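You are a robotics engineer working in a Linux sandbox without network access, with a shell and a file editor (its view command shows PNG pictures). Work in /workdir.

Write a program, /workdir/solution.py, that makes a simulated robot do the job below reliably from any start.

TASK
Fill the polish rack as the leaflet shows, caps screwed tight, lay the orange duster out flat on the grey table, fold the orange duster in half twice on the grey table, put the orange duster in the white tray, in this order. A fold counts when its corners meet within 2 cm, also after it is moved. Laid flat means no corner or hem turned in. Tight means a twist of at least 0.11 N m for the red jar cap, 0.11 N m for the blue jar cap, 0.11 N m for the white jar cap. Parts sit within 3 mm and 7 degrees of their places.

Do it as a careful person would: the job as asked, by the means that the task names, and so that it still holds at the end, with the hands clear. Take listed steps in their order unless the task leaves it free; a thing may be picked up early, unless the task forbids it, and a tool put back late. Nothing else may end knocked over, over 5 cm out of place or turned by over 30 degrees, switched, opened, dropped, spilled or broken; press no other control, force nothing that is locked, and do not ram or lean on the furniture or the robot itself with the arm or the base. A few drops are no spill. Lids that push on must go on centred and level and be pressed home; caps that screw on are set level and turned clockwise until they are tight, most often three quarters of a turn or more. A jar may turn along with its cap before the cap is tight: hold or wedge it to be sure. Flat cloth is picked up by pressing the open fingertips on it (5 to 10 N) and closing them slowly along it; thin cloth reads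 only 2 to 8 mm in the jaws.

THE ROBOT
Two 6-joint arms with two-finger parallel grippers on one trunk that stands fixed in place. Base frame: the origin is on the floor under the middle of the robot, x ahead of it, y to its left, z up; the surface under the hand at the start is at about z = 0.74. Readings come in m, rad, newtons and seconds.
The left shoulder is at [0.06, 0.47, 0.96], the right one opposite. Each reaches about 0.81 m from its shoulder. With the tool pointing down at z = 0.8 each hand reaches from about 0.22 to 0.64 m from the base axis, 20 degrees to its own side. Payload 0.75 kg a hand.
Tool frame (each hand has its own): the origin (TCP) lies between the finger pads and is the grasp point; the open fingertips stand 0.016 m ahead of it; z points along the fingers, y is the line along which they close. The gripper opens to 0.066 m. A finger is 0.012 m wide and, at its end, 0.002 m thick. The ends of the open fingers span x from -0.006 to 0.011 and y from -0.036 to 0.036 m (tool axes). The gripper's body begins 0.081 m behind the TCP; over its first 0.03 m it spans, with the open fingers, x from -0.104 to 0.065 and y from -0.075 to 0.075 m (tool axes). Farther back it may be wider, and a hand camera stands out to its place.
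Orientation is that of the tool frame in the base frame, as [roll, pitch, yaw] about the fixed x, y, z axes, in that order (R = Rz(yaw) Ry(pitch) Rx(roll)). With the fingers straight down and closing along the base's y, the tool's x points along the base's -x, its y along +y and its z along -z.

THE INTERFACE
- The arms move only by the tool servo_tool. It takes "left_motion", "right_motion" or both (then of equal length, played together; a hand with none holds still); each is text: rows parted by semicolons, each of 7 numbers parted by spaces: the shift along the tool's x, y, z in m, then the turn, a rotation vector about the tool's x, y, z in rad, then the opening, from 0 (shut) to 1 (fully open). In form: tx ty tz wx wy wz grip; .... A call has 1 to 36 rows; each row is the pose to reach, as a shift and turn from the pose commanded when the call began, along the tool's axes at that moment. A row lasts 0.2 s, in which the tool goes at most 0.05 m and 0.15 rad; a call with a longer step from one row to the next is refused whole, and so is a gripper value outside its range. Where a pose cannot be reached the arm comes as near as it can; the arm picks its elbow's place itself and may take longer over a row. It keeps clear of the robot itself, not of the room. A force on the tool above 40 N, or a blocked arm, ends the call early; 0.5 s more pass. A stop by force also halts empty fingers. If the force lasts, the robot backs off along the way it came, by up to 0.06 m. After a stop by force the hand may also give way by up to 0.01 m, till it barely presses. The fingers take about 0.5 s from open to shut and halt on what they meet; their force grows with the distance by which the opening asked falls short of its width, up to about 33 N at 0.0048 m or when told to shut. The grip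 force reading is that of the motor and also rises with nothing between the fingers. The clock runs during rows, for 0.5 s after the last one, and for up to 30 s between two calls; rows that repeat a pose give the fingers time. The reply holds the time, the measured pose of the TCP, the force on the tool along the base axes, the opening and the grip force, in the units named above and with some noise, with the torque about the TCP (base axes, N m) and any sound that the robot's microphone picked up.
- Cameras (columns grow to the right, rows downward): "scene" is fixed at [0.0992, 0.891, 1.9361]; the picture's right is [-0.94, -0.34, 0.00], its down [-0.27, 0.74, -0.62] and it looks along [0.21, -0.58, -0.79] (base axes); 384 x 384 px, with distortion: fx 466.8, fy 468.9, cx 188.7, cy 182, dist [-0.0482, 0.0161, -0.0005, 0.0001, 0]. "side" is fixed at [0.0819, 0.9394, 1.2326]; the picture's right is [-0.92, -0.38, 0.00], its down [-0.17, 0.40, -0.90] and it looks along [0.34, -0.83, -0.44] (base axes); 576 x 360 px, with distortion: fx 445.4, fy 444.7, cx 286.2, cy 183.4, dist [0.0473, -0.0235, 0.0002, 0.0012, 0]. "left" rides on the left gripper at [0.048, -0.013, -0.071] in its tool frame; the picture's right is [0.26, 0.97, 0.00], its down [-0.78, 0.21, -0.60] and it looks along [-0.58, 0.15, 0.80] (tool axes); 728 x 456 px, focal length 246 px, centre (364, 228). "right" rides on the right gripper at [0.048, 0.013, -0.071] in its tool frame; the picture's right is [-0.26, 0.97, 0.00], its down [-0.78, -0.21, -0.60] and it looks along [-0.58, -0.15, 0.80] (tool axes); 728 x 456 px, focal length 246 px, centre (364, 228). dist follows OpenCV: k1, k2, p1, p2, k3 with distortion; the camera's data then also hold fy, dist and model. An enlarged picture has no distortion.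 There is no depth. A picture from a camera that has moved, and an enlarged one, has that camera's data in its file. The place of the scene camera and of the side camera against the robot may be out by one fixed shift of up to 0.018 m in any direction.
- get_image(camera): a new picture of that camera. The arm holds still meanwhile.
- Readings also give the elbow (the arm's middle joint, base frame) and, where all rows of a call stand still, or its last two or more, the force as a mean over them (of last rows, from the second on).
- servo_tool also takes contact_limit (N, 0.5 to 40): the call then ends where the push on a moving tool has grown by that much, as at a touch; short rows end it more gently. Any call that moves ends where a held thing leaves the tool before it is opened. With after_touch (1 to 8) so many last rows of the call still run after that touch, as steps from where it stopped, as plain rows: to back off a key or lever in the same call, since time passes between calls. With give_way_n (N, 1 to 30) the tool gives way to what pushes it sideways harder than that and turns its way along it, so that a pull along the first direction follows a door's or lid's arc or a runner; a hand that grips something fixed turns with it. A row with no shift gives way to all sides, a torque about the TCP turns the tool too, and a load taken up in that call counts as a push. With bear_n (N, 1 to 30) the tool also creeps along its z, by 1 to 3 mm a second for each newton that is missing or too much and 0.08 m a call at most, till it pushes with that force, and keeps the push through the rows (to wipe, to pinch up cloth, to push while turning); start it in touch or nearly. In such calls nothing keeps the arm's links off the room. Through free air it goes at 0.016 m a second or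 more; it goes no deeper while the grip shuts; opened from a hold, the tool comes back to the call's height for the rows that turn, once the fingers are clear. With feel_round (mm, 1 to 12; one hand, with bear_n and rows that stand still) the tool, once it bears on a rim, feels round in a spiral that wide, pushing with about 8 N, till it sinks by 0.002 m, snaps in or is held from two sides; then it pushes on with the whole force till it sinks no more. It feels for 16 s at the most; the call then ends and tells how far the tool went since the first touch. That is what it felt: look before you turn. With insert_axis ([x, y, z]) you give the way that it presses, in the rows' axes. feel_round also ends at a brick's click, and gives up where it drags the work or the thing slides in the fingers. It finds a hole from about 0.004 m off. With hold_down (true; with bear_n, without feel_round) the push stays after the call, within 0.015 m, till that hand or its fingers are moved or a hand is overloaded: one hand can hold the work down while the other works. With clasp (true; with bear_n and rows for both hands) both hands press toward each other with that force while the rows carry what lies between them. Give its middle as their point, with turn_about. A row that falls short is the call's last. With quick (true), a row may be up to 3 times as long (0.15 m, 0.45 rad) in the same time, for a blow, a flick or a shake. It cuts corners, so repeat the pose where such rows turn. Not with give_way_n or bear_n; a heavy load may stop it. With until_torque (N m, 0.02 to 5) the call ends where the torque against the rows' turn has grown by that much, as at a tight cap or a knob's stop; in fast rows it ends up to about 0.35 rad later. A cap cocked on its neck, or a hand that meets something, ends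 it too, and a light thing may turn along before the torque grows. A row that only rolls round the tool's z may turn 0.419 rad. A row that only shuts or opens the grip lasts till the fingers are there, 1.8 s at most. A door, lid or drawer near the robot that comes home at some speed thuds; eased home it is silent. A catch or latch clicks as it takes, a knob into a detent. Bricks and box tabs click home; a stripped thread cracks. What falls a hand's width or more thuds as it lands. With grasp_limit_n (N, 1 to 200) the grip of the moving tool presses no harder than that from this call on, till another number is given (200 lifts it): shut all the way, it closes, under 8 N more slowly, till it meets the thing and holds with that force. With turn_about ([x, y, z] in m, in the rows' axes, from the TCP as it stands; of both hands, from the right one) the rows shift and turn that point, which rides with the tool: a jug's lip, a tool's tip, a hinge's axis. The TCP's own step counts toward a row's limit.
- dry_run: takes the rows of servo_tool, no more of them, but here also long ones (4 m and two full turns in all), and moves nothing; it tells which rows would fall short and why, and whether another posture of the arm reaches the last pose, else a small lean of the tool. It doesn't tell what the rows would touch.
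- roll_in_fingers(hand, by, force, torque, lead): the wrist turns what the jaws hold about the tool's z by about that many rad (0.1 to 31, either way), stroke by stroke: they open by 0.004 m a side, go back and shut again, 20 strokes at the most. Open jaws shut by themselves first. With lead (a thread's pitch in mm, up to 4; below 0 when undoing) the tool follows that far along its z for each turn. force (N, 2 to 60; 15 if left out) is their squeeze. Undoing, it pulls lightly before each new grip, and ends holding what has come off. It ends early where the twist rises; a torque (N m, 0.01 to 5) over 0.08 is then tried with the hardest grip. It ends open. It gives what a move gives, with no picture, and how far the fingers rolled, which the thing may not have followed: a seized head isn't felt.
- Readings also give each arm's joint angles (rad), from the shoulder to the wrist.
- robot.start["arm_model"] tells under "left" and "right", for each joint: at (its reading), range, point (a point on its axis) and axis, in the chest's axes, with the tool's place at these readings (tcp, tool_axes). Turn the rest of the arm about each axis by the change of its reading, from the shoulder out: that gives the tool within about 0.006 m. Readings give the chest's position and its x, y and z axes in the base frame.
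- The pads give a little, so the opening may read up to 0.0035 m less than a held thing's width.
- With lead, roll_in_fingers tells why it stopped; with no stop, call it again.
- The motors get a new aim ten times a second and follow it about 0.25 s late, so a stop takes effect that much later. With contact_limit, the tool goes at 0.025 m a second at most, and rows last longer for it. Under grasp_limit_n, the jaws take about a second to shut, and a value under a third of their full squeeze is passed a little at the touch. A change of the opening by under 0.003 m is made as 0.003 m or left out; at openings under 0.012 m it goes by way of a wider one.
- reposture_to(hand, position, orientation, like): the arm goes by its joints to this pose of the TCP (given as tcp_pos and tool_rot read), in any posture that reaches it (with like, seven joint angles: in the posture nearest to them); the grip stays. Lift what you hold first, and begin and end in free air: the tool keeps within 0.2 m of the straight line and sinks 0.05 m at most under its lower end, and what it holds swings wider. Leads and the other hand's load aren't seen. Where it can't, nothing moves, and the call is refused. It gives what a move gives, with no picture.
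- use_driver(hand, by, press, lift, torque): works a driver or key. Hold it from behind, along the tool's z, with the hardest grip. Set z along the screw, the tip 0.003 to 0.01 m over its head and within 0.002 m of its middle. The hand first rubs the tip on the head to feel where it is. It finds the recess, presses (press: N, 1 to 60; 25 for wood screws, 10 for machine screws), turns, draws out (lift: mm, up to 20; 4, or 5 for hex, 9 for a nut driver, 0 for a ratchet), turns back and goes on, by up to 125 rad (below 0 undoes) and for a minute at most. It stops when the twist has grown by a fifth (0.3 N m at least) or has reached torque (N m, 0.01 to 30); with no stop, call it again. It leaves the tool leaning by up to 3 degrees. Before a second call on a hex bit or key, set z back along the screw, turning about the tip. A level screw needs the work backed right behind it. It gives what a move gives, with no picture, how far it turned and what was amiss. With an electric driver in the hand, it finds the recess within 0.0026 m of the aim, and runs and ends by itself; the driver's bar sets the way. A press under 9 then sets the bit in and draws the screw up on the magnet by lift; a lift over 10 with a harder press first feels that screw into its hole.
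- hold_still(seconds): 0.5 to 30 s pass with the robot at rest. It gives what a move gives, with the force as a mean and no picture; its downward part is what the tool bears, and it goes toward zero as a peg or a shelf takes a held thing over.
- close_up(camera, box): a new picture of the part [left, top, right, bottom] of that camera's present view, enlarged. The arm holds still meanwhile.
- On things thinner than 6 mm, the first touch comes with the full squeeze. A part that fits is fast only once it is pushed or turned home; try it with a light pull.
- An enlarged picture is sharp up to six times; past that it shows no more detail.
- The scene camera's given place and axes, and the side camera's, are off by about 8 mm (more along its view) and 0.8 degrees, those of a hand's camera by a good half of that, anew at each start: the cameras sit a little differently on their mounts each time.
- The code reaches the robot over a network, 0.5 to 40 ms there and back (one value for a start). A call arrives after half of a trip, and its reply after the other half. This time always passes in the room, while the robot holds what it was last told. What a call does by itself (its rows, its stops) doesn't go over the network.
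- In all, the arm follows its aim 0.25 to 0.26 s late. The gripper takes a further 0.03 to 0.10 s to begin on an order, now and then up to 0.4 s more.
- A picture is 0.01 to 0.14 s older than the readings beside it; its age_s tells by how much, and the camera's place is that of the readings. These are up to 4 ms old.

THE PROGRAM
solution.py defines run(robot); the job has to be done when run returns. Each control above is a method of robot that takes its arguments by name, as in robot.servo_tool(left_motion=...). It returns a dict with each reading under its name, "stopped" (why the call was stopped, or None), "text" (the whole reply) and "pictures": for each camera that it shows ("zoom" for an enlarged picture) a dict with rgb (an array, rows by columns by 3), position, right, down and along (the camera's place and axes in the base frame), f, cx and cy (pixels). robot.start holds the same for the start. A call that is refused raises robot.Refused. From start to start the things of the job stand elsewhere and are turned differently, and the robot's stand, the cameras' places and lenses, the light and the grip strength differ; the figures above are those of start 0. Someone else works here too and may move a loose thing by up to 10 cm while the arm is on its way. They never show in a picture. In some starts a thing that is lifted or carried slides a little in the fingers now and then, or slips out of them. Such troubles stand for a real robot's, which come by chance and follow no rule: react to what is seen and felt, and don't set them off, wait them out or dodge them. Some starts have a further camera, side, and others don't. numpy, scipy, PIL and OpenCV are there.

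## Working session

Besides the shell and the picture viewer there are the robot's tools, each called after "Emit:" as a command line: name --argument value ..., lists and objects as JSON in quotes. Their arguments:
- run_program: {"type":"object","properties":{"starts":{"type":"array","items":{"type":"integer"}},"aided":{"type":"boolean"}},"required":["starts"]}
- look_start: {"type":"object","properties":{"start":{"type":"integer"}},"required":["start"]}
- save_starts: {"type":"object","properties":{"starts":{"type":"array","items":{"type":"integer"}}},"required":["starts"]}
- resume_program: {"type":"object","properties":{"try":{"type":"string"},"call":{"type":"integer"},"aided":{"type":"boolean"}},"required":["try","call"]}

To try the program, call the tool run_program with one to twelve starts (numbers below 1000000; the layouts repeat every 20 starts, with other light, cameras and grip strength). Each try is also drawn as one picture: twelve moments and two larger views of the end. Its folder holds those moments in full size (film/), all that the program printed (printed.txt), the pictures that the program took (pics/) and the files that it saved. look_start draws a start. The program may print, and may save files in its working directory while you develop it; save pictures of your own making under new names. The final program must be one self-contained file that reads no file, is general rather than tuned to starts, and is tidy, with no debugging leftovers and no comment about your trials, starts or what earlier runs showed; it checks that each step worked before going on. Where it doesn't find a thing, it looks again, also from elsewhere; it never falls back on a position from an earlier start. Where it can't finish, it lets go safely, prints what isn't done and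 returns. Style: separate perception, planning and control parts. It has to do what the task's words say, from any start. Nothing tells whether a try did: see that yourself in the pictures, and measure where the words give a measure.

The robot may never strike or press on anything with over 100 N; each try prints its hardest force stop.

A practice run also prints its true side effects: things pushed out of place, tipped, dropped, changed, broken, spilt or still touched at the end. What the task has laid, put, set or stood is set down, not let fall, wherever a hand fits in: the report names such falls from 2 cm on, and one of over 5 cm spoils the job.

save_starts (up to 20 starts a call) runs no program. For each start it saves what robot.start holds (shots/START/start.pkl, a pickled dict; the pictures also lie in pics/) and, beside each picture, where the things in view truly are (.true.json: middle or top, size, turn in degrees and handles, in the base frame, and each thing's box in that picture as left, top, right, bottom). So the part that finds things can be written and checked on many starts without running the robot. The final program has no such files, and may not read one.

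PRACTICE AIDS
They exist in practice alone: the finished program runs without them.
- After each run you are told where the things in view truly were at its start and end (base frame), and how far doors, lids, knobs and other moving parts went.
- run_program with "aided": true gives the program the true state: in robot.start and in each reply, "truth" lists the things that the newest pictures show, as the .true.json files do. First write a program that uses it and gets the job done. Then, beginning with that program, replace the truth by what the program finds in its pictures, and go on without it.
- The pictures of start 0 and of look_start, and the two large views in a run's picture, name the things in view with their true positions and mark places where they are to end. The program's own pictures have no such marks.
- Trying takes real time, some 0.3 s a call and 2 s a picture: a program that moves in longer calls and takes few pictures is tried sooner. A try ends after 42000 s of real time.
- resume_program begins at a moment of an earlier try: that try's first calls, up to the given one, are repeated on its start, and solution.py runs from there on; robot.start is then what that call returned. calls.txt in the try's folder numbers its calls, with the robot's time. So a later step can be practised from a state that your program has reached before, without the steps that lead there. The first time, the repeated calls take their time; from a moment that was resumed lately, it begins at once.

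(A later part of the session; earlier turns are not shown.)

```bash
cd /workdir && cat src/k_rack_job.py src/i_grips.py
```

```text
SAFE_HEIGHT = MAT + 0.085
# With this grip the pads slip on a cap once it is tight, before the rack turns along.
HOLDING_FORCE = 17
POCKET_DEPTH = RACK_TOP - RACK_FLOOR
STROKE_END = 2.6
# The wrist's reading at a tight cap: it includes the wrist's friction and leaves a margin.
TIGHT_READING = 0.18


class RackWork:
    """Fills the rack with the left hand."""

    def __init__(self, bench):
        self.bench, self.body, self.arm = bench, bench.body, bench.body.left
        self.parts = leaflet_parts()
        self.seated = []
        self.ground = bench.rack @ pose(position=[-0.11, 0.03, 0.02])
        self.taken_from = None

    def seat(self, part, depth=CAP_SET):
        rise = JAR.size[2] - depth if part.form is CAP else 0
        return self.bench.rack @ pose(position=[POCKET_X, POCKETS[part.pocket], RACK_FLOOR + rise])

    def obstacles(self, but=None):
        boxes = [(self.bench.rack, RACK_SIZE)]
        for part in self.parts:
            if part is not but and part.frame is not None:
                boxes += solid_boxes(part.form, part.frame)
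        return boxes

    def rise(self):
        """Lifts the hand clear of everything on the mat."""
        lift = SAFE_HEIGHT - apply(self.arm.tool, PAD)[2]
        if lift > 0.004:
            self.body.move({self.arm: nearest_reachable(self.arm, shifted(self.arm.tool, lift * Z))}, speed=0.12)

    def register_rack(self, view):
        """Takes the rack's pose from a view; tells whether the view bore it out."""
        for part in self.seated:
            view.hide(footprint(part))
        fit = fit_shape([view], RACK, self.bench.rack, (0.005, 0.003, 0.002, 0.0012), (0.02,) * 3 + (0.01, 0.01, 0.1))
        if fit.matched < 0.45 or fit.visible < 0.12:
            return False
        self.bench.rack = fit.frame
        for part in self.seated:
            part.frame = self.seat(part, CAP_TIGHT)
        return True

    def survey(self, wanted):
        """Finds the rack and the loose parts, looking farther and from other sides until the wanted part shows."""
        self.rise()
        for widen, sides in ((0, (0.0, 2.2, -2.2)), (0.08, (3.1, 1.5, -1.5)), (0.16, (0.7, -0.7, 2.6))):
            ground = apply(self.ground, along_outline(rectangle(0, 0, 0.28 + widen, 0.36 + widen, 0), 0.06)[0])
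            views = []
            for side in sides:
                self.body.move({self.arm: vantage(self.arm, ground, heading(side))}, grip=1, rest=2)
                views.append(self.body.look(self.arm, ground, 0.03))
            if not any([self.register_rack(view) for view in views]):
                self.bench.search_rack(self.arm)
            taken = [apply(self.bench.rack, RACK_OUTLINE)]
            for part in self.parts:
                if part not in self.seated:
                    part.frame = find_part(views, part, ground.mean(axis=0), 0.28, taken)
                    taken += [] if part.frame is None else [footprint(part)]
            if wanted.frame is not None:
                return
        raise Setback(f"the {wanted.name} was not found")

    def hover_over(self, part):
        """Brings the open hand over the part and looks, until the part stands where the hand expects it."""
        for _ in range(5):
            grip, seat = choose_grip(self.arm, part, self.seat(part), self.obstacles(part))
            taking = part.frame @ grip.tool
            hover = shifted(taking, -taking[:3, 2] * (SAFE_HEIGHT - apply(taking, PAD)[2]))
            self.rise()
            self.body.move({self.arm: nearest_reachable(self.arm, hover)}, grip=1, rest=2)
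            view = self.body.look(self.arm, footprint(part), 0.02)
            fit = best_pose([view], part.form, [part.frame, *resting_poses(part.form, apply(part.frame, part.form.size[2] * Z))], part.frame)
            moved = norm(fit.frame[:3, 3] - part.frame[:3, 3])
            if fit.matched < 0.5 or fit.visible < 0.4 or not (moved < 0.008 or rests_on_table(part.form, fit.frame)):
                self.survey(part)
                continue
            part.frame = fit.frame
            if moved < 0.008:
                return grip, seat
        raise Setback(f"the {part.name} could not be made out")

    def take(self, part, grip):
        """Grips the part and lifts it a little; returns its pose in the tool's frame."""
        taking = part.frame @ grip.tool
        gap = max(part.form.size[2] - part.form.shoulder - 0.008, 0) + part.form.bite + 0.005
        target, way = apply(taking, PAD), taking[:3, 2]
        self.body.move({self.arm: shifted(taking, -(gap + 0.006) * way)}, speed=0.1, grip=grip.opening / FULL_OPENING)
        self.body.creep(self.arm, PAD, target, way, [gap])
        self.body.line_up(self.arm, PAD, target, way, within=0.0012)
        if self.body.creep(self.arm, PAD, target, way, [0.55 * gap, 0.004, 0, 0, 0]) > 0.004:
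            raise Setback(f"the fingers met something on their way to the {part.name}")
        self.body.line_up(self.arm, PAD, target, way, within=0.0012)
        self.body.set_grip([self.arm], 0, grasp_limit_n=HOLDING_FORCE)
        self.check_hold(part, grip)
        held, self.taken_from = inv(self.arm.tool) @ part.frame, self.arm.tool
        self.body.move({self.arm: shifted(self.arm.tool, 0.014 * Z)}, speed=0.06, rest=1)
        return self.see_in_hand(part, grip, held)

    def check_hold(self, part, grip):
        if not -0.005 < self.arm.opening - grip.width < 0.003:
            raise Setback(f"the {part.name} is not between the fingers")

    def see_in_hand(self, part, grip, held):
        self.check_hold(part, grip)
        expected = self.arm.tool @ squared_in_jaws(held, grip)
        view = self.body.look(self.arm, apply(expected, np.vstack(part.form.shape.solids)), 0.008)
        return inv(view.tool) @ fit_in_hand(view, part.form, expected).frame

    def carry(self, part, grip, held, seat):
        """Takes the part to just over its seat; returns its pose in the hand and the seat's, as seen there."""
        turn = inv(self.seat(part)) @ seat
        entry = (CAP_SET if part.form is CAP else POCKET_DEPTH) * Z
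        goal = shifted(seat @ inv(held), entry + 0.014 * Z)
        load = apply(held, np.vstack([along_outline(rectangle(0, 0, *part.form.size[:2], z), 0.008)[0] for z in (0, 0.015)]))
        way = lowest_crossing(self.arm, goal, load, self.obstacles(part))
        if self.body.move({self.arm: way[0]}, speed=0.1) or self.body.follow({self.arm: way[1:]}, speed=0.1):
            raise Setback(f"the way to the rack with the {part.name} was cut short")
        self.body.move({self.arm: shifted(goal, -0.004 * Z)}, speed=0.08, rest=2)
        held = self.see_in_hand(part, grip, held)
        view = self.body.look(self.arm)
        view.hide(apply(view.tool @ held, np.vstack(part.form.shape.solids)))
        if not self.register_rack(view):
            raise Setback("the rack is not where it was")
        return held, self.seat(part) @ turn

    def lower(self, part, held, seat):
        """Lines the held part up just over its seat and lowers it in, feeling for the way where it catches."""
        foot, target = held[:3, 3], seat[:3, 3]
        depth = CAP_SET if part.form is CAP else POCKET_DEPTH
        for _ in range(3):
            self.body.creep(self.arm, foot, target, -Z, [depth + 0.006, depth + 0.0025])
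            self.body.line_up(self.arm, foot, target, -Z)
            if self.body.creep(self.arm, foot, target, -Z, [depth - 0.002, depth - 0.007]) > depth - 0.0035:
                self.body.feel_in(self.arm)
            if self.body.creep(self.arm, foot, target, -Z, [0.003, -0.001]) < 0.55 * depth:
                return
            self.body.move({self.arm: shifted(seat @ inv(held), (depth + 0.014) * Z)}, speed=0.05, rest=1)
        raise Setback(f"the {part.name} does not go into its place")

    def grip_cap_anew(self, cap, turned):
        """Opens the fingers, rolls the wrist back and grips the cap squarely."""
        self.body.set_grip([self.arm], CAP.size[0] + 0.011)
        target = apply(self.seat(cap), (CAP.size[2] - CAP.bite + 0.001 - min(turned * THREAD_LEAD, CAP_TIGHT - CAP_SET)) * Z)
        tool = pose(downward(self.arm.bearing_to(target) + STROKE_END), target + FINGERTIP * Z)
        self.body.move({self.arm: shifted(tool, 0.004 * Z)}, turn_rate=0.72)
        self.body.creep(self.arm, FINGERTIP * Z, target, -Z, [0, 0])
        self.body.line_up(self.arm, FINGERTIP * Z, target, -Z)
        self.body.set_grip([self.arm], 0, grasp_limit_n=HOLDING_FORCE + max(0.0, turned - 12))
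        if abs(self.arm.opening - CAP.size[0]) > 0.004:
            raise Setback(f"the {cap.name} is not on its jar")

    def resists(self):
        """Turns on in small steps; tells whether the cap then resists as a tight one does."""
        readings = []
        for _ in range(5):
            self.body.roll(self.arm, 0.1)
            readings.append(self.arm.twist)
        return min(readings[-3:]) > TIGHT_READING

    def screw_tight(self, cap, square):
        """Turns the cap stroke by stroke until it is tight; `square` tells that the fingers hold it true already."""
        turned = 0.0
        while turned < 22:
            if not square or self.arm.joints[5] < 0.5 - STROKE_END:
                self.grip_cap_anew(cap, turned)
            square, start = True, self.arm.joints[5]
            stopped = self.body.roll(self.arm, min(start + STROKE_END - 0.2, 1.7), THREAD_LEAD, until_torque=0.12)
            tight = (stopped or self.arm.twist > 0.14) and self.resists()
            turned += start - self.arm.joints[5]
            if tight:
                return
        raise Setback(f"the {cap.name} does not get tight")

    def let_go(self):
        self.taken_from = None
        self.body.set_grip([self.arm], self.arm.opening + 0.008)
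        if apply(self.arm.tool, PAD)[2] < SAFE_HEIGHT - 0.02:
            self.body.move({self.arm: shifted(self.arm.tool, -0.028 * self.arm.tool[:3, 2])}, speed=0.08)
        self.rise()

    def put_back(self, part):
        """Sets a part that is still held down where it was taken from, and lets go."""
        if self.taken_from is not None and self.arm.opening > 0.012:
            load = apply(inv(self.taken_from), footprint(part))
            way = lowest_crossing(self.arm, shifted(self.taken_from, 0.015 * Z), load, self.obstacles(part))
            self.body.follow({self.arm: way}, speed=0.1)
            self.body.creep(self.arm, PAD, apply(self.taken_from, PAD), -Z, [0.006, 0.001])
        self.let_go()

    def height_over_seat(self, part):
        """Looks at the part's place; returns how high over its seat the part stands there, or None if it does not."""
        self.body.set_grip([self.arm], FULL_OPENING)
        seat = self.seat(part, CAP_TIGHT)
        points = apply(seat, np.vstack(part.form.shape.solids))
        for side in (None, 3.1, 0.0):
            if side is not None:
                self.body.move({self.arm: vantage(self.arm, apply(self.bench.rack, RACK_OUTLINE), heading(side))}, rest=2)
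            if self.register_rack(self.body.look(self.arm)):
                fit = fit_in_seat(self.body.look(self.arm, points, 0.015), part, self.seat(part, CAP_TIGHT))
                if fit is not None:
                    part.frame = fit
                    return (inv(self.seat(part, CAP_TIGHT)) @ fit)[2, 3]
        return None

    def fetch(self, part):
        """Takes a loose part to its seat; tells whether the fingers hold it true to their axis."""
        if part.frame is None:
            self.survey(part)
        grip, seat = self.hover_over(part)
        held, seat = self.carry(part, grip, self.take(part, grip), seat)
        self.lower(part, held, seat)
        self.taken_from = None
        return angle_between(held[:3, 2], -Z) < 0.06 and norm(held[:2, 3]) < 0.002

    def put_in(self, part):
        on_jar = False
        for _ in range(6):
            done = False
            try:
                square = False if on_jar else self.fetch(part)
                if part.form is CAP:
                    self.screw_tight(part, square)
                done = True
            except Setback as setback:
                print(f"Trying again, as {setback}.")
            self.put_back(part)
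            height = self.height_over_seat(part)
            if height is not None and height < 0.003 and (done or part.form is not CAP):
                break
            on_jar = part.form is CAP and height is not None
            if height is None:
                part.frame = None
        else:
            raise Setback(f"the {part.name} would not go into its place")
        self.seated.append(part)
PAD = np.array([0.002, 0.0, FINGERTIP])
PALM = np.array(list(itertools.product(np.linspace(-0.104, 0.065, 9), np.linspace(-0.075, 0.075, 7), [-0.081])))


def hand_points(opening):
    """Points all over the fingers and the underside of the gripper's body."""
    depths = np.r_[FINGERTIP, np.arange(0.012, -0.06, -0.006)]
    halves, thicknesses = (np.interp(-depths, -FINGER[:, 0], FINGER[:, k]) for k in (1, 2))
    fingers = [[PAD[0] + x * half, side * (opening / 2 + y * thick), z] for z, half, thick in zip(depths, halves, thicknesses)
               for x in (-1, 0, 1) for y in (0, 0.5, 1) for side in (-1, 1)]
    return np.vstack([fingers, PALM])


def clearance(points, boxes):
    """The least distance from the points to any of the (frame, size) boxes, which stand on their frames."""
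    gaps = [norm(np.maximum(np.abs(apply(inv(frame), points) - size[2] / 2 * Z) - np.divide(size, 2), 0)).min(initial=1.0)
            for frame, size in boxes]
    return min(gaps, default=1.0)


@dataclass
class Grip:
    """A way to hold a part: the tool's pose in the part's frame, the width held and the jaws' opening beforehand."""
    tool: np.ndarray
    width: float
    opening: float


def grips_on(form):
    """The ways to take a part by its sides, each with a cost."""
    quarters = max(4, form.turns)
    for k, lean, play in itertools.product(range(quarters), [0] if form is CAP else [0, -0.2, 0.2, -0.4, 0.4], (0.012, 0.007)):
        turn = downward(2 * np.pi * k / quarters, lean)
        width = form.size[1 - k % 2]
        pinched = (form.shoulder - form.bite / 2) * Z
        pad = FINGERTIP * Z if form is CAP else PAD
        tool = pose(turn, pinched - turn @ (pad - (form.bite / 2 - 0.004 * abs(lean)) * Z))
        yield abs(lean) + 30 * (0.012 - play) + 5 * width, Grip(tool, width, width + play)


def squared_in_jaws(held, grip):
    """A part's pose in the tool's frame once the flat jaws have centred it and turned it square."""
    middle = apply(grip.tool, PAD - 0.008 * Z)
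    turn = turning(held[:3, :3] @ grip.tool[:3, 1], Y) @ held[:3, :3]
    return pose(turn, apply(held, middle) * [1, 0, 1] - turn @ middle)


def nearest_reachable(arm, frame):
    """The pose itself, or else the same with the fingers leaned outward as little as will do."""
    for lean in np.arange(0, 1.0, 0.04):
        turn = rot(lean * heading(arm.bearing_to(frame[:3, 3]) - np.pi / 2)) @ frame[:3, :3]
        leaned = pose(turn, apply(frame, PAD) - turn @ PAD)
        if arm.reaches(leaned, 0.01):
            return leaned
    raise Setback(f"the {arm.side} hand cannot reach {np.round(frame[:3, 3], 2)}")


def posture_cost(arm, frame):
    """Grows toward the end of the arm's reach and of the wrist's roll; endless where the pose is out of reach."""
    if not (arm.reaches(frame, 0.03) and arm.reaches(shifted(frame, 0.05 * Z), -0.02)):
        return np.inf
    joints = arm.solve(frame)
    return 0.08 * joints[5] ** 2 + 2 * max(0, arm.low[2] + 0.35 - joints[2])


def choose_grip(arm, part, seat, boxes):
    """The best grip on a part, and the turn of its seat that goes with it."""
    def room(tool, opening):
        gap = clearance(apply(tool, hand_points(opening)), boxes)
        return np.inf if gap < 0.0015 else 80 * max(0, 0.007 - gap)

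    seats = [seat @ pose(rot(2 * np.pi * k / part.form.turns * Z)) for k in range(part.form.turns)]
    best = (np.inf, None, None)
    for cost, grip in sorted(grips_on(part.form), key=lambda option: option[0]):
        taking = part.frame @ grip.tool
        cost += posture_cost(arm, taking)
        if cost < best[0]:
            cost += room(taking, grip.opening)
        for seat in seats if cost < best[0] else []:
            setting = seat @ grip.tool
            total = cost + posture_cost(arm, setting)
            if total < best[0]:
                total += 0.1 * abs(arm.solve(setting)[5] - arm.solve(taking)[5]) + 0.5 * room(setting, grip.width + 0.006)
                best = min(best, (total, grip, seat), key=lambda option: option[0])
    if best[1] is None:
        raise Setback(f"there is no way to take the {part.name}")
    return best[1:]


def lowest_crossing(arm, goal, load, boxes):
    """The lowest level way over to a goal on which the hand and its load (points in the tool's frame) keep clear."""
    here, ways = arm.tool, []
    points = np.vstack([load, hand_points(arm.opening)])
    across = np.cross(Z, goal[:3, 3] - here[:3, 3])
    for swerve in (0, -0.25, 0.25, -0.5, 0.5):
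        middle = shifted(arm.true_tool(arm.route([goal], 2)[0], arm.errors), swerve * across)
        tools = [arm.true_tool(joints, arm.errors) for joints in arm.route([middle, goal], 16)]
        swept = np.vstack([apply(pose(tool[:3, :3], tool[:3, 3] * [1, 1, 0]), points) for tool in [here, *tools]])
        for z in np.arange(max(here[2, 3], goal[2, 3]), TABLE + 0.2, 0.005):
            if clearance(swept[swept[:, 2] + z < TABLE + 0.09] + z * Z, boxes) > 0.011:
                break
        way = [pose(frame[:3, :3], at_height(frame[:3, 3], z)) for frame in (here, middle, goal)]
        if all(arm.reaches(frame, -0.02) for frame in way):
            ways.append((z + 0.02 * abs(swerve), way))
    if not ways:
        raise Setback("there is no clear way to the rack")
    return min(ways, key=lambda option: option[0])[1]
```

```bash
cd /workdir && cat src/c_views.py src/d_rack.py src/e_parts.py
```

```text
# ======================================================================================
# Perception: pictures and edges
# ======================================================================================

PICTURE = np.array([728, 456])
FOCAL = 246.0
FAINTEST_EDGE = 2.5
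# Cross-sections of a finger, from its tip back: tool z, half width, thickness.
FINGER = np.array([[17, 6.5, 3], [-22, 12, 24], [-30, 13, 35], [-40, 14, 42], [-56, 16, 42]]) / 1000


def camera_pose(picture):
    axes = np.column_stack([picture["right"], picture["down"], picture["along"]])
    return pose(Rotation.from_matrix(axes).as_matrix(), picture["position"])


def zoom_box(camera, points, margin):
    """The part of a hand camera's view that holds the points, with a margin round them."""
    local = apply(inv(camera), np.atleast_2d(points))
    depth = np.maximum(local[:, 2:], 0.02)
    where, spread = FOCAL * local[:, :2] / depth, FOCAL * margin * norm(local)[:, None] / depth ** 2
    low, high = (where - spread).min(axis=0), (where + spread).max(axis=0)
    half = np.clip(np.max((high - low) / PICTURE), 1 / 6, 1) * PICTURE / 2
    middle = np.clip((PICTURE + low + high) / 2, half, PICTURE - half)
    return [int(round(value)) for value in (*(middle - half), *(middle + half))]


def pixels(image, where):
    """Interpolates an image at an array of (column, row) places."""
    flat = (where.reshape(-1, 2) - 0.5).astype(np.float32)
    count = len(flat)
    grid = np.resize(flat, (-(-count // 1024), 1024, 2))
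    values = cv2.remap(image, grid, None, cv2.INTER_LINEAR, borderMode=cv2.BORDER_CONSTANT)
    return values.reshape(-1, *image.shape[2:])[:count].reshape(*where.shape[:-1], *image.shape[2:])


def pinhole(camera, points, focal=FOCAL, centre=PICTURE / 2):
    local = apply(inv(camera), points)
    return local[..., :2] / np.maximum(local[..., 2:], 1e-3) * focal + centre


def clear_of_fingers(mount, opening, focal=FOCAL, centre=PICTURE / 2):
    """A mask of the pixels that the fingers leave clear."""
    clear = np.zeros(PICTURE[::-1], np.uint8)
    clear[2:-2, 2:-2] = 1
    for side in (-1, 1):
        sections = [[[x, side * (opening / 2 + y), z] for x in (-half, half) for y in (-0.0007, thick)]
                    for z, half, thick in FINGER]
        sections.append([[x, side * (opening / 2 + y), -0.06] for x in (0.02, 0.03) for y in (0, 0.05)])
        for a, b in zip(sections, sections[1:]):
            corners = np.clip(pinhole(mount, a + b, focal, centre), -2e4, 2e4)
            cv2.fillConvexPoly(clear, cv2.convexHull(corners.astype(np.int32)), 0)
    return clear


def line_field(colours, blur):
    """How clearly each pixel lies on an edge, as a vector at twice the angle of the edge's normal."""
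    shades = np.log(cv2.GaussianBlur(colours, (0, 0), blur / 2) + 0.08).astype(np.float32)
    slopes = (cv2.Sobel(shades, -1, 1, 0) + 1j * cv2.Sobel(shades, -1, 0, 1)) * blur
    lines = (slopes ** 2).mean(axis=2) / ((np.abs(slopes) ** 2).mean(axis=2) + 0.3)
    return cv2.GaussianBlur(np.dstack([lines.real, lines.imag]).astype(np.float32), (0, 0), blur)


def line_vectors(tangents):
    """What line_field holds at edges that run in these directions."""
    angles = 2 * bearing(tangents.T) + np.pi
    return np.column_stack([np.cos(angles), np.sin(angles)])


class View:
    """A hand camera's picture, with the camera's calibrated pose and the parts that the fingers leave clear."""

    def __init__(self, picture, arm):
        self.rgb = cv2.GaussianBlur(picture["rgb"].astype(np.float32), (0, 0), 0.8)
        self.focal, self.centre = picture["f"], np.array([picture["cx"], picture["cy"]])
        self.joints, self.opening = arm.joints, arm.opening
        self.aim = inv(arm.reported @ arm.mount) @ camera_pose(picture)
        self.locate(arm)

    def locate(self, arm):
        self.tool = arm.true_tool(self.joints, arm.errors)
        self.camera = self.tool @ arm.true_mount(arm.errors) @ self.aim
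        self.clear = clear_of_fingers(inv(self.tool) @ self.camera, self.opening, self.focal, self.centre)

    @property
    def eye(self):
        return self.camera[:3, 3]

    def project(self, points, camera=None):
        return pinhole(self.camera if camera is None else camera, points, self.focal, self.centre)

    def on_plane(self, where, z):
        flat = (np.asarray(where, float) - self.centre) / self.focal
        rays = np.concatenate([flat, np.ones_like(flat[..., :1])], axis=-1) @ self.camera[:3, :3].T
        return self.eye + rays * (z - self.eye[2]) / np.minimum(rays[..., 2:], -1e-3)

    def hide(self, points):
        """Marks what lies behind a thing as out of sight."""
        cv2.fillConvexPoly(self.clear, cv2.convexHull(np.clip(self.project(points), -2e4, 2e4).astype(np.int32)), 0)

    def sees(self, points):
        return pixels(self.clear, self.project(points)) > 0

    def colours(self, points):
        return pixels(self.rgb, self.project(points))

    def white(self):
        """The colour of the grey table, which fills much of the view, in this picture's light."""
        colours = self.rgb[::4, ::4][self.clear[::4, ::4] > 0]
        greys = colours[np.ptp(colours, axis=1) < 0.3 * colours.max(axis=1)]
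        if len(greys) < 50:
            return np.full(3, 160.0)
        light = greys.sum(axis=1)
        return np.median(greys[light > 0.75 * np.percentile(light, 90)], axis=0)

    def tints(self, points):
        """Red against green, blue against green, and brightness, as logarithms relative to the table's grey."""
        logs = np.log(self.colours(points) / self.white() + 0.02)
        return logs @ np.array([[1, -1, 0], [0, -1, 1], [1 / 3] * 3]).T

    def edges_near(self, points, directions, span):
        """Seeks the strongest edge across each model point, up to `span` metres to either side.

        Returns the places found, the normals there and the edges' strengths (zero where hidden).
        """
        where = self.project(points)
        tangents = unit(self.project(points + 1e-4 * directions) - where)
        normals = np.column_stack([-tangents[:, 1], tangents[:, 0]])
        width = max(1.5, span * self.focal / norm(points.mean(axis=0) - self.eye))
        steps = np.arange(-width - 1, width + 1.01, 0.5)
        lines = where[:, None] + steps[:, None] * normals[:, None]
        profile = sum(pixels(self.rgb, lines + k * tangents[:, None]) for k in (-1.5, 0, 1.5)) / 3
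        slope = norm(profile[:, 2:] - profile[:, :-2]) * (pixels(self.clear, lines)[:, 1:-1] > 0)
        best = np.argmax(slope[:, 1:-1] * (1 - 0.3 * (steps[2:-2] / width) ** 2), axis=1) + 1
        before, peak, after = (slope[np.arange(len(best)), best + k] for k in (-1, 0, 1))
        offset = steps[best + 1] + 0.5 * np.clip((before - after) / np.minimum(2 * (before + after - 2 * peak), -1e-6), -1, 1)
        summit = (peak >= np.maximum(before, after)) & (np.minimum(before, after) > 0)
        return where + offset[:, None] * normals, normals, peak * summit


@dataclass
class Shape:
    """A rigid thing's model: convex solids, which show their outlines, and closed lines on its upper side."""
    solids: list
    lines: list
    spacing: float = 0.002

    def edges(self, eye):
        """Points and directions along the edges that show from this place in the model's frame."""
        found = [along_outline(line, self.spacing) for line in self.lines]
        turn = turning(Z, -eye)

        def flat(points):
            rays = (points - eye) @ turn
            return (rays[:, :2] / rays[:, 2:]).astype(np.float32)

        hulls = [solid[cv2.convexHull(flat(solid), returnPoints=False).ravel()] for solid in self.solids]
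        for k, hull in enumerate(hulls):
            points, directions = along_outline(hull, self.spacing)
            for other in map(flat, hulls[:k] + hulls[k + 1:]):
                free = [cv2.pointPolygonTest(other, point, False) < 0 for point in flat(points).tolist()]
                points, directions = points[free], directions[free]
            found.append((points, directions))
        return [np.vstack(lists) for lists in zip(*found)]


@dataclass
class Fit:
    """A model's pose, with the share of its edges that is in view and the share of these that the pictures bear out."""
    frame: np.ndarray
    visible: float = 0.0
    matched: float = 0.0

    @property
    def merit(self):
        return self.matched * min(self.visible, 0.7)


def fit_shape(views, shape, frame, spans, slack=(1,) * 6, floor=0.0):
    """Draws a model onto the pictures' edges, over ever shorter spans.

    `slack` tells how far it is likely to shift and turn about its own axes. What lies below `floor` is hidden.
    """
    start = frame
    for span in spans:
        samples, total, visible = [], 0, 0
        for view in views:
            points, directions = shape.edges(apply(inv(frame), view.eye))
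            exposed = apply(frame, points)[:, 2] > floor
            points, directions = points[exposed], directions[exposed]
            seen = view.sees(apply(frame, points)) if len(points) else np.zeros(0, bool)
            total, visible = total + len(points), visible + seen.sum()
            if seen.any():
                places, normals, strength = view.edges_near(apply(frame, points), directions @ frame[:3, :3].T, span)
                good = strength > FAINTEST_EDGE
                samples.append((view, points[good], places[good], normals[good], norm(frame[:3, 3] - view.eye) / view.focal))
        if sum(len(sample[1]) for sample in samples) < 20:
            return Fit(frame)

        def misses(twist):
            moved = frame @ nudge(twist)
            stray = inv(start) @ moved
            gaps = [((view.project(apply(moved, points)) - places) * normals).sum(axis=1) * size
                    for view, points, places, normals, size in samples]
            return np.r_[np.concatenate(gaps), 0.002 * np.r_[stray[:3, 3], cv2.Rodrigues(stray[:3, :3])[0].ravel()] / slack]

        def loss(squares):
            values = np.array([np.log1p(squares), 1 / (1 + squares), -1 / (1 + squares) ** 2])
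            values[:, -6:] = [squares[-6:], np.ones(6), np.zeros(6)]
            return values

        fit = least_squares(misses, np.zeros(6), loss=loss, f_scale=span / 5, x_scale=[0.01] * 3 + [0.2] * 3, max_nfev=12)
        frame = frame @ nudge(fit.x)
    sizes = np.concatenate([np.full(len(sample[1]), sample[4]) for sample in samples])
    return Fit(frame, visible / total, np.sum(np.abs(fit.fun[:-6]) < np.maximum(0.0006, 0.7 * sizes)) / visible)


class Chart:
    """A grid on a level plane, onto which pictures are laid as if seen from above."""

    def __init__(self, low, high, z, cell):
        self.low, self.z, self.cell = np.array(low[:2], float), z, cell
        xs, ys = (np.arange(a, b, cell) for a, b in zip(low[:2], high[:2]))
        self.points = np.stack([*np.meshgrid(xs, ys), np.full((len(ys), len(xs)), z)], axis=-1)

    def place(self, cells):
        flat = self.low + np.asarray(cells, float) * self.cell
        return np.concatenate([flat, np.full_like(flat[..., :1], self.z)], axis=-1)

    def cells(self, points):
        return (np.asarray(points)[..., :2] - self.low) / self.cell


# ======================================================================================
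# Perception: the rack, which also serves to calibrate the arms
# ======================================================================================

# The rack's frame lies on the mat, with x pointing away from the labels.
RACK_TOP = 0.026
RACK_SIZE = (0.082, 0.256, RACK_TOP)
RACK_FLOOR = 0.0105
POCKETS = {"coarse": 0.0955, "fine": 0.0355, "finish": -0.0245, "rough": -0.0725, "smooth": -0.1125}
POCKET_X = 0.005
RACK_OUTLINE = rectangle(0, 0, *RACK_SIZE)
RACK_MOUTHS = [rectangle(POCKET_X, y, *((0.0392, 0.0392) if y > -0.05 else (0.0512, 0.0232)), RACK_TOP)
               for y in POCKETS.values()]
RACK_LABELS = [rectangle(-0.032, y, 0.014, 0.032, 0.0085) for y in POCKETS.values()]
RACK = Shape([], [rectangle(0.009, 0, 0.064, 0.256, RACK_TOP), *RACK_MOUTHS, *RACK_LABELS], 0.003)
RACK_EDGES = RACK.edges(Z)
RACK_MARKS = np.vstack([RACK.lines[0], RACK_LABELS[0][:1], RACK_LABELS[-1][:1]])
RACK_SPANS = (0.006, 0.004, 0.003, 0.002, 0.0015)


def rack_pose(x, y, yaw):
    return pose(rot(yaw * Z), [x, y, MAT])


def slide_rack(view, screen, reach, guesses):
    """Slides each guessed rack pose over the picture, as both appear on the plane `screen`.

    Returns (guess, shift) pairs, first those that best meet the picture's lines on wood-coloured ground.
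    """
    chart = Chart([-reach - 0.18] * 2, [reach + 0.18] * 2, 0, 0.002)
    seen = view.sees(apply(screen, chart.points))
    colours = view.colours(apply(screen, chart.points)) / view.white() + 0.03
    wood = np.clip((colours[..., 0] - colours[..., 2]) / (colours[..., 0] + colours[..., 2]), 0, 0.2) * 5 * seen
    lines = line_field(colours, 1.2) * cv2.erode(seen.astype(np.uint8), np.ones((7, 7)))[..., None]
    layers = np.dstack([lines, wood]).astype(np.float32)
    eye, found = apply(inv(screen), view.eye), []
    for guess in guesses:
        def cells(points):
            rays = apply(inv(screen) @ guess, points) - eye
            return np.clip((eye - rays * eye[2] / rays[:, 2:])[:, :2] / chart.cell + 90.5, 0, 180)

        stencil = np.zeros((181, 181, 3), np.float32)
        for margin, weight in ((0.02, -0.04), (0.0, 0.02)):
            body = np.vstack([RACK_OUTLINE, RACK_OUTLINE * [1, 1, 0]]) + margin * np.sign(RACK_OUTLINE[[0, 1, 2, 3] * 2]) * [1, 1, 0]
            cv2.fillConvexPoly(stencil, cv2.convexHull(cells(body).astype(np.int32)), (0, 0, weight))
        places = cells(RACK_EDGES[0])
        columns, rows = places.astype(int).T
        stencil[rows, columns, :2] = line_vectors(cells(RACK_EDGES[0] + 1e-3 * RACK_EDGES[1]) - places)
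        _, score, _, where = cv2.minMaxLoc(cv2.matchTemplate(layers, stencil, cv2.TM_CCORR))
        found.append((score, guess, screen[:3, :3] @ chart.place(np.add(where, 90))))
    return [match[1:] for match in sorted(found, key=lambda match: -match[0])]


def guess_rack(view, place, reach):
    """The likeliest pose of the rack within reach of a place, from a view that looks down on it."""
    guesses = [rack_pose(*place[:2], yaw) for yaw in np.radians(np.arange(0, 360, 4))]
    return shifted(*slide_rack(view, pose(position=at_height(place, MAT + RACK_TOP)), reach, guesses)[0])


def spot_rack(view, rack):
    """The rack's pose as this view alone gives it, or None; the camera may look some degrees astray."""
    def about_eye(turn):
        return pose(turn, view.eye - turn @ view.eye)

    centre = apply(rack, RACK_TOP * Z)
    sight = centre - view.eye
    screen = pose(turning(Z, -sight), centre)
    guesses = [about_eye(rot(roll * unit(sight))) @ shifted(rack, farther * sight)
               for roll in np.radians([-8, -4, 0, 4, 8]) for farther in (-0.06, 0, 0.06)]
    fits = [fit_shape([view], RACK, about_eye(turning(sight, sight + shift)) @ guess, RACK_SPANS)
            for guess, shift in slide_rack(view, screen, 0.1, guesses)[:4]]
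    best = max(fits, key=lambda fit: fit.merit)
    return best.frame if best.visible > 0.45 and best.matched > 0.5 and best.frame[2, 2] > 0.97 else None


def calibrate(arm, sightings, rack, free_rack):
    """Fits the arm's errors to (view, pixels of the rack's marks) pairs; returns the rack's pose and the misfit."""
    slack = np.r_[0.02, 0.02, 0.02, 0.06, 0.06, 0.06, [0.01] * 3, [0.008] * 3, [0.01] * 3]
    slack[[0, 6, 7]] *= 0.1 if free_rack else 2

    def rack_at(values):
        return rack @ nudge([values[15], values[16], 0, 0, 0, values[17]]) if free_rack else rack

    def misses(values):
        errors, marks = values[:15], apply(rack_at(values), RACK_MARKS)
        mount = arm.true_mount(errors)
        pixel_misses = [(view.project(marks, arm.true_tool(view.joints, errors) @ mount @ view.aim) - seen).ravel()
                        * FOCAL / view.focal for view, seen in sightings]
        return np.r_[np.concatenate(pixel_misses), 0.5 * errors / slack, values[15:]]

    fit = least_squares(misses, np.r_[arm.errors, 0, 0, 0], x_scale=0.01)
    fit = least_squares(misses, fit.x, loss="cauchy", x_scale=0.01)
    arm.errors = fit.x[:15]
    return rack_at(fit.x), np.abs(fit.fun[:-18]).reshape(len(sightings), -1).mean(axis=1)


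# ======================================================================================
# Perception: jars, caps and blocks
# ======================================================================================

@dataclass
class Form:
    """A part's model, which stands on the origin, and how it may be held."""
    shape: Shape
    size: tuple
    turns: int
    shoulder: float
    bite: float


JAR = Form(Shape([rounded_box(0.034, 0.034, 0.0417, 0.0034), np.vstack([ring(0.0115, 0.0417), ring(0.0105, 0.053)])],
                 [ring(0.0105, 0.053)]), (0.034, 0.034, 0.053), turns=4, shoulder=0.0417, bite=0.019)
CAP = Form(Shape([np.vstack([ring(0.0154, 0), ring(0.0154, 0.0102), ring(0.0151, 0.0133), ring(0.0128, 0.015)])],
                 [ring(0.0151, 0.0133)], 0.0015), (0.031, 0.031, 0.015), turns=24, shoulder=0.015, bite=0.011)
BLOCK = Form(Shape([rounded_box(0.046, 0.0174, 0.056, 0.002)], [rectangle(0, 0, 0.0457, 0.0163, 0.0555)]),
             (0.046, 0.018, 0.056), turns=2, shoulder=0.056, bite=0.026)
# How far a cap reaches down over the jar's neck when it is set on, and when it is tight.
CAP_SET, CAP_TIGHT = 0.006, 0.0105
THREAD_LEAD = 0.0033 / (2 * np.pi)


@dataclass(eq=False)
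class Part:
    """One of the things that go into the rack; its tint is given as a middle and a spread."""
    name: str
    form: Form
    pocket: str
    tint: tuple
    spread: tuple
    frame: np.ndarray = None


def leaflet_parts():
    """The parts in the order in which the leaflet puts them in."""
    return [Part("coarse jar", JAR, "coarse", (0.33, -0.09, -0.1), (0.09, 0.06, 0.35)),
            Part("fine jar", JAR, "fine", (-0.12, 0.13, 0.05), (0.06, 0.06, 0.3)),
            Part("finish jar", JAR, "finish", (0.03, -0.1, 0.12), (0.04, 0.045, 0.3)),
            Part("red cap", CAP, "coarse", (0.95, -0.09, -0.6), (0.2, 0.1, 0.45)),
            Part("blue cap", CAP, "fine", (-0.31, 0.56, -0.55), (0.12, 0.12, 0.4)),
            Part("white cap", CAP, "finish", (0.02, -0.035, 0.22), (0.04, 0.04, 0.2)),
            Part("rough block", BLOCK, "rough", (-0.57, -0.53, -0.5), (0.12, 0.12, 0.45)),
            Part("smooth block", BLOCK, "smooth", (0.18, -1.08, -0.25), (0.12, 0.2, 0.45))]


def top_candidates(views, part, place, reach, taken):
    """Places at which the views show a patch of the part's colour at the height of its top, likeliest first."""
    chart = Chart(place - reach - 0.03, place + reach + 0.03, MAT + part.form.size[2] - 0.002, 0.002)
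    votes, voters = 0.0, 0.6
    for view in views:
        seen = view.sees(chart.points)
        votes += seen * np.exp(-0.5 * norm((view.tints(chart.points) - part.tint) / part.spread) ** 2)
        voters += seen
    share = ((votes / voters) ** 1.5).astype(np.float32)
    score = cv2.GaussianBlur(share, (0, 0), 3) - 0.7 * cv2.GaussianBlur(share, (0, 0), 9)
    for outline in taken:
        cv2.fillConvexPoly(score, cv2.convexHull(chart.cells(outline).astype(np.int32)), 0)
    peaks = (score == cv2.dilate(score, np.ones((13, 13)))) & (score > max(0.015, 0.3 * score.max()))
    return chart.points[peaks][np.argsort(-score[peaks])[:3]]


def resting_poses(form, place):
    """Ways to stand at a place: upright on the mat or the table, or tipped as on the mat's edge."""
    yaws = [0] if form is CAP else np.arange(0, 2 * np.pi / form.turns - 0.01, np.radians(11.25))
    tilts = [(MAT, np.zeros(3)), (TABLE, np.zeros(3))]
    tilts += [(TABLE, slope * heading(angle)) for slope in ((0.22, 0.38) if form is CAP else (0.24,))
              for angle in np.radians(np.arange(0, 360, 45))]
    poses = []
    for yaw, (ground, tilt) in itertools.product(yaws, tilts):
        turn = rot(tilt) @ rot(yaw * Z)
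        lowest = (form.shape.solids[0] @ turn[2]).min()
        poses.append(pose(turn, at_height(place - turn[:, 2] * form.size[2], ground - lowest)))
    return poses


def best_pose(views, form, guesses, like=np.eye(4)):
    """Slides the guessed poses about over the pictures' edges, then fits the most promising ones."""
    shifts = Chart((-0.014, -0.014), (0.015, 0.015), 0, 0.002).points.reshape(-1, 1, 3)
    support = np.zeros((len(guesses), len(shifts)))
    for view in views:
        blur = max(1.0, 0.001 * view.focal / norm(guesses[0][:3, 3] - view.eye))
        field = line_field(view.rgb / view.white(), blur) * view.clear[..., None]
        for k, guess in enumerate(guesses):
            points, directions = form.shape.edges(apply(inv(guess), view.eye))
            ends = view.project(apply(guess, [points, points + 1e-3 * directions]))
            found = pixels(field, view.project(apply(guess, points) + shifts))
            support[k] += (found * line_vectors(ends[1] - ends[0])).sum(axis=2).mean(axis=1)
    starts = [shifted(guesses[k], shifts[np.argmax(support[k]), 0]) for k in np.argsort(-support.max(axis=1))[:5]]
    best = max((fit_shape(views, form.shape, start, (0.004, 0.003, 0.002, 0.0015), (0.02,) * 3 + (0.3,) * 3)
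                for start in starts), key=lambda fit: fit.merit)
    best.frame = turned_like(form, best.frame, like)
    return best


def turned_like(form, frame, like):
    """Of all the poses in which the part looks the same, the one that is nearest to `like`."""
    spin = bearing(frame[:3, :3].T @ like[:3, 0])
    return frame @ pose(rot((spin if form is CAP else spin - wrap(spin, 2 * np.pi / form.turns)) * Z))


def fit_in_hand(view, form, expected):
    """The pose of a held part, which may have slid or swivelled between the jaws."""
    fits = []
    for slide, swivel in ((0, 0), (0.004, 0), (0, -0.15), (0, 0.15)):
        start = view.tool @ nudge([0, 0, slide, 0, swivel, 0]) @ inv(view.tool) @ expected
        fits.append(fit_shape([view], form.shape, start, (0.004, 0.0025, 0.0015, 0.001), (0.01,) * 3 + (0.1,) * 3))
    best = max(fits, key=lambda fit: fit.merit)
    best.frame = turned_like(form, best.frame, expected)
    return best


def fit_in_seat(view, part, seat):
    """The pose of a part that stands in or just over its seat, or None if the view shows no such part."""
    starts = [shifted(seat, rise * Z) for rise in (0, 0.005, 0.01)]
    floor = seat[2, 3] - 1 if part.form is CAP else seat[2, 3] + RACK_TOP - RACK_FLOOR + 0.002
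    best = max((fit_shape([view], part.form.shape, start, (0.003, 0.002, 0.0012), (0.003, 0.003, 0.02, 0.05, 0.05, 0.1), floor)
                for start in starts), key=lambda fit: fit.merit)
    if best.matched < 0.5 or best.visible < 0.3 or norm((inv(seat) @ best.frame)[:2, 3]) > 0.004:
        return None
    return best.frame


def rests_on_table(form, frame):
    lowest = min(apply(frame, solid)[:, 2].min() for solid in form.shape.solids)
    return TABLE - 0.009 < lowest < MAT + 0.009


def find_part(views, part, place, reach, taken):
    """The pose of a loose part within reach of a place and outside the outlines that are taken, or None."""
    fits = [best_pose(views, part.form, resting_poses(part.form, top))
            for top in top_candidates(views, part, place, reach, taken)]
    fits = [fit for fit in fits if fit.visible > 0.4 and fit.matched > 0.45 and rests_on_table(part.form, fit.frame)]
    return max(fits, key=lambda fit: fit.merit).frame if fits else None


def solid_boxes(form, frame):
    """Boxes that stand on the part's frame and together enclose it."""
    return [(frame, (*np.ptp(solid[:, :2], axis=0), solid[:, 2].max())) for solid in form.shape.solids]


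def footprint(part):
    return apply(part.frame, np.vstack(part.form.shape.solids))
```

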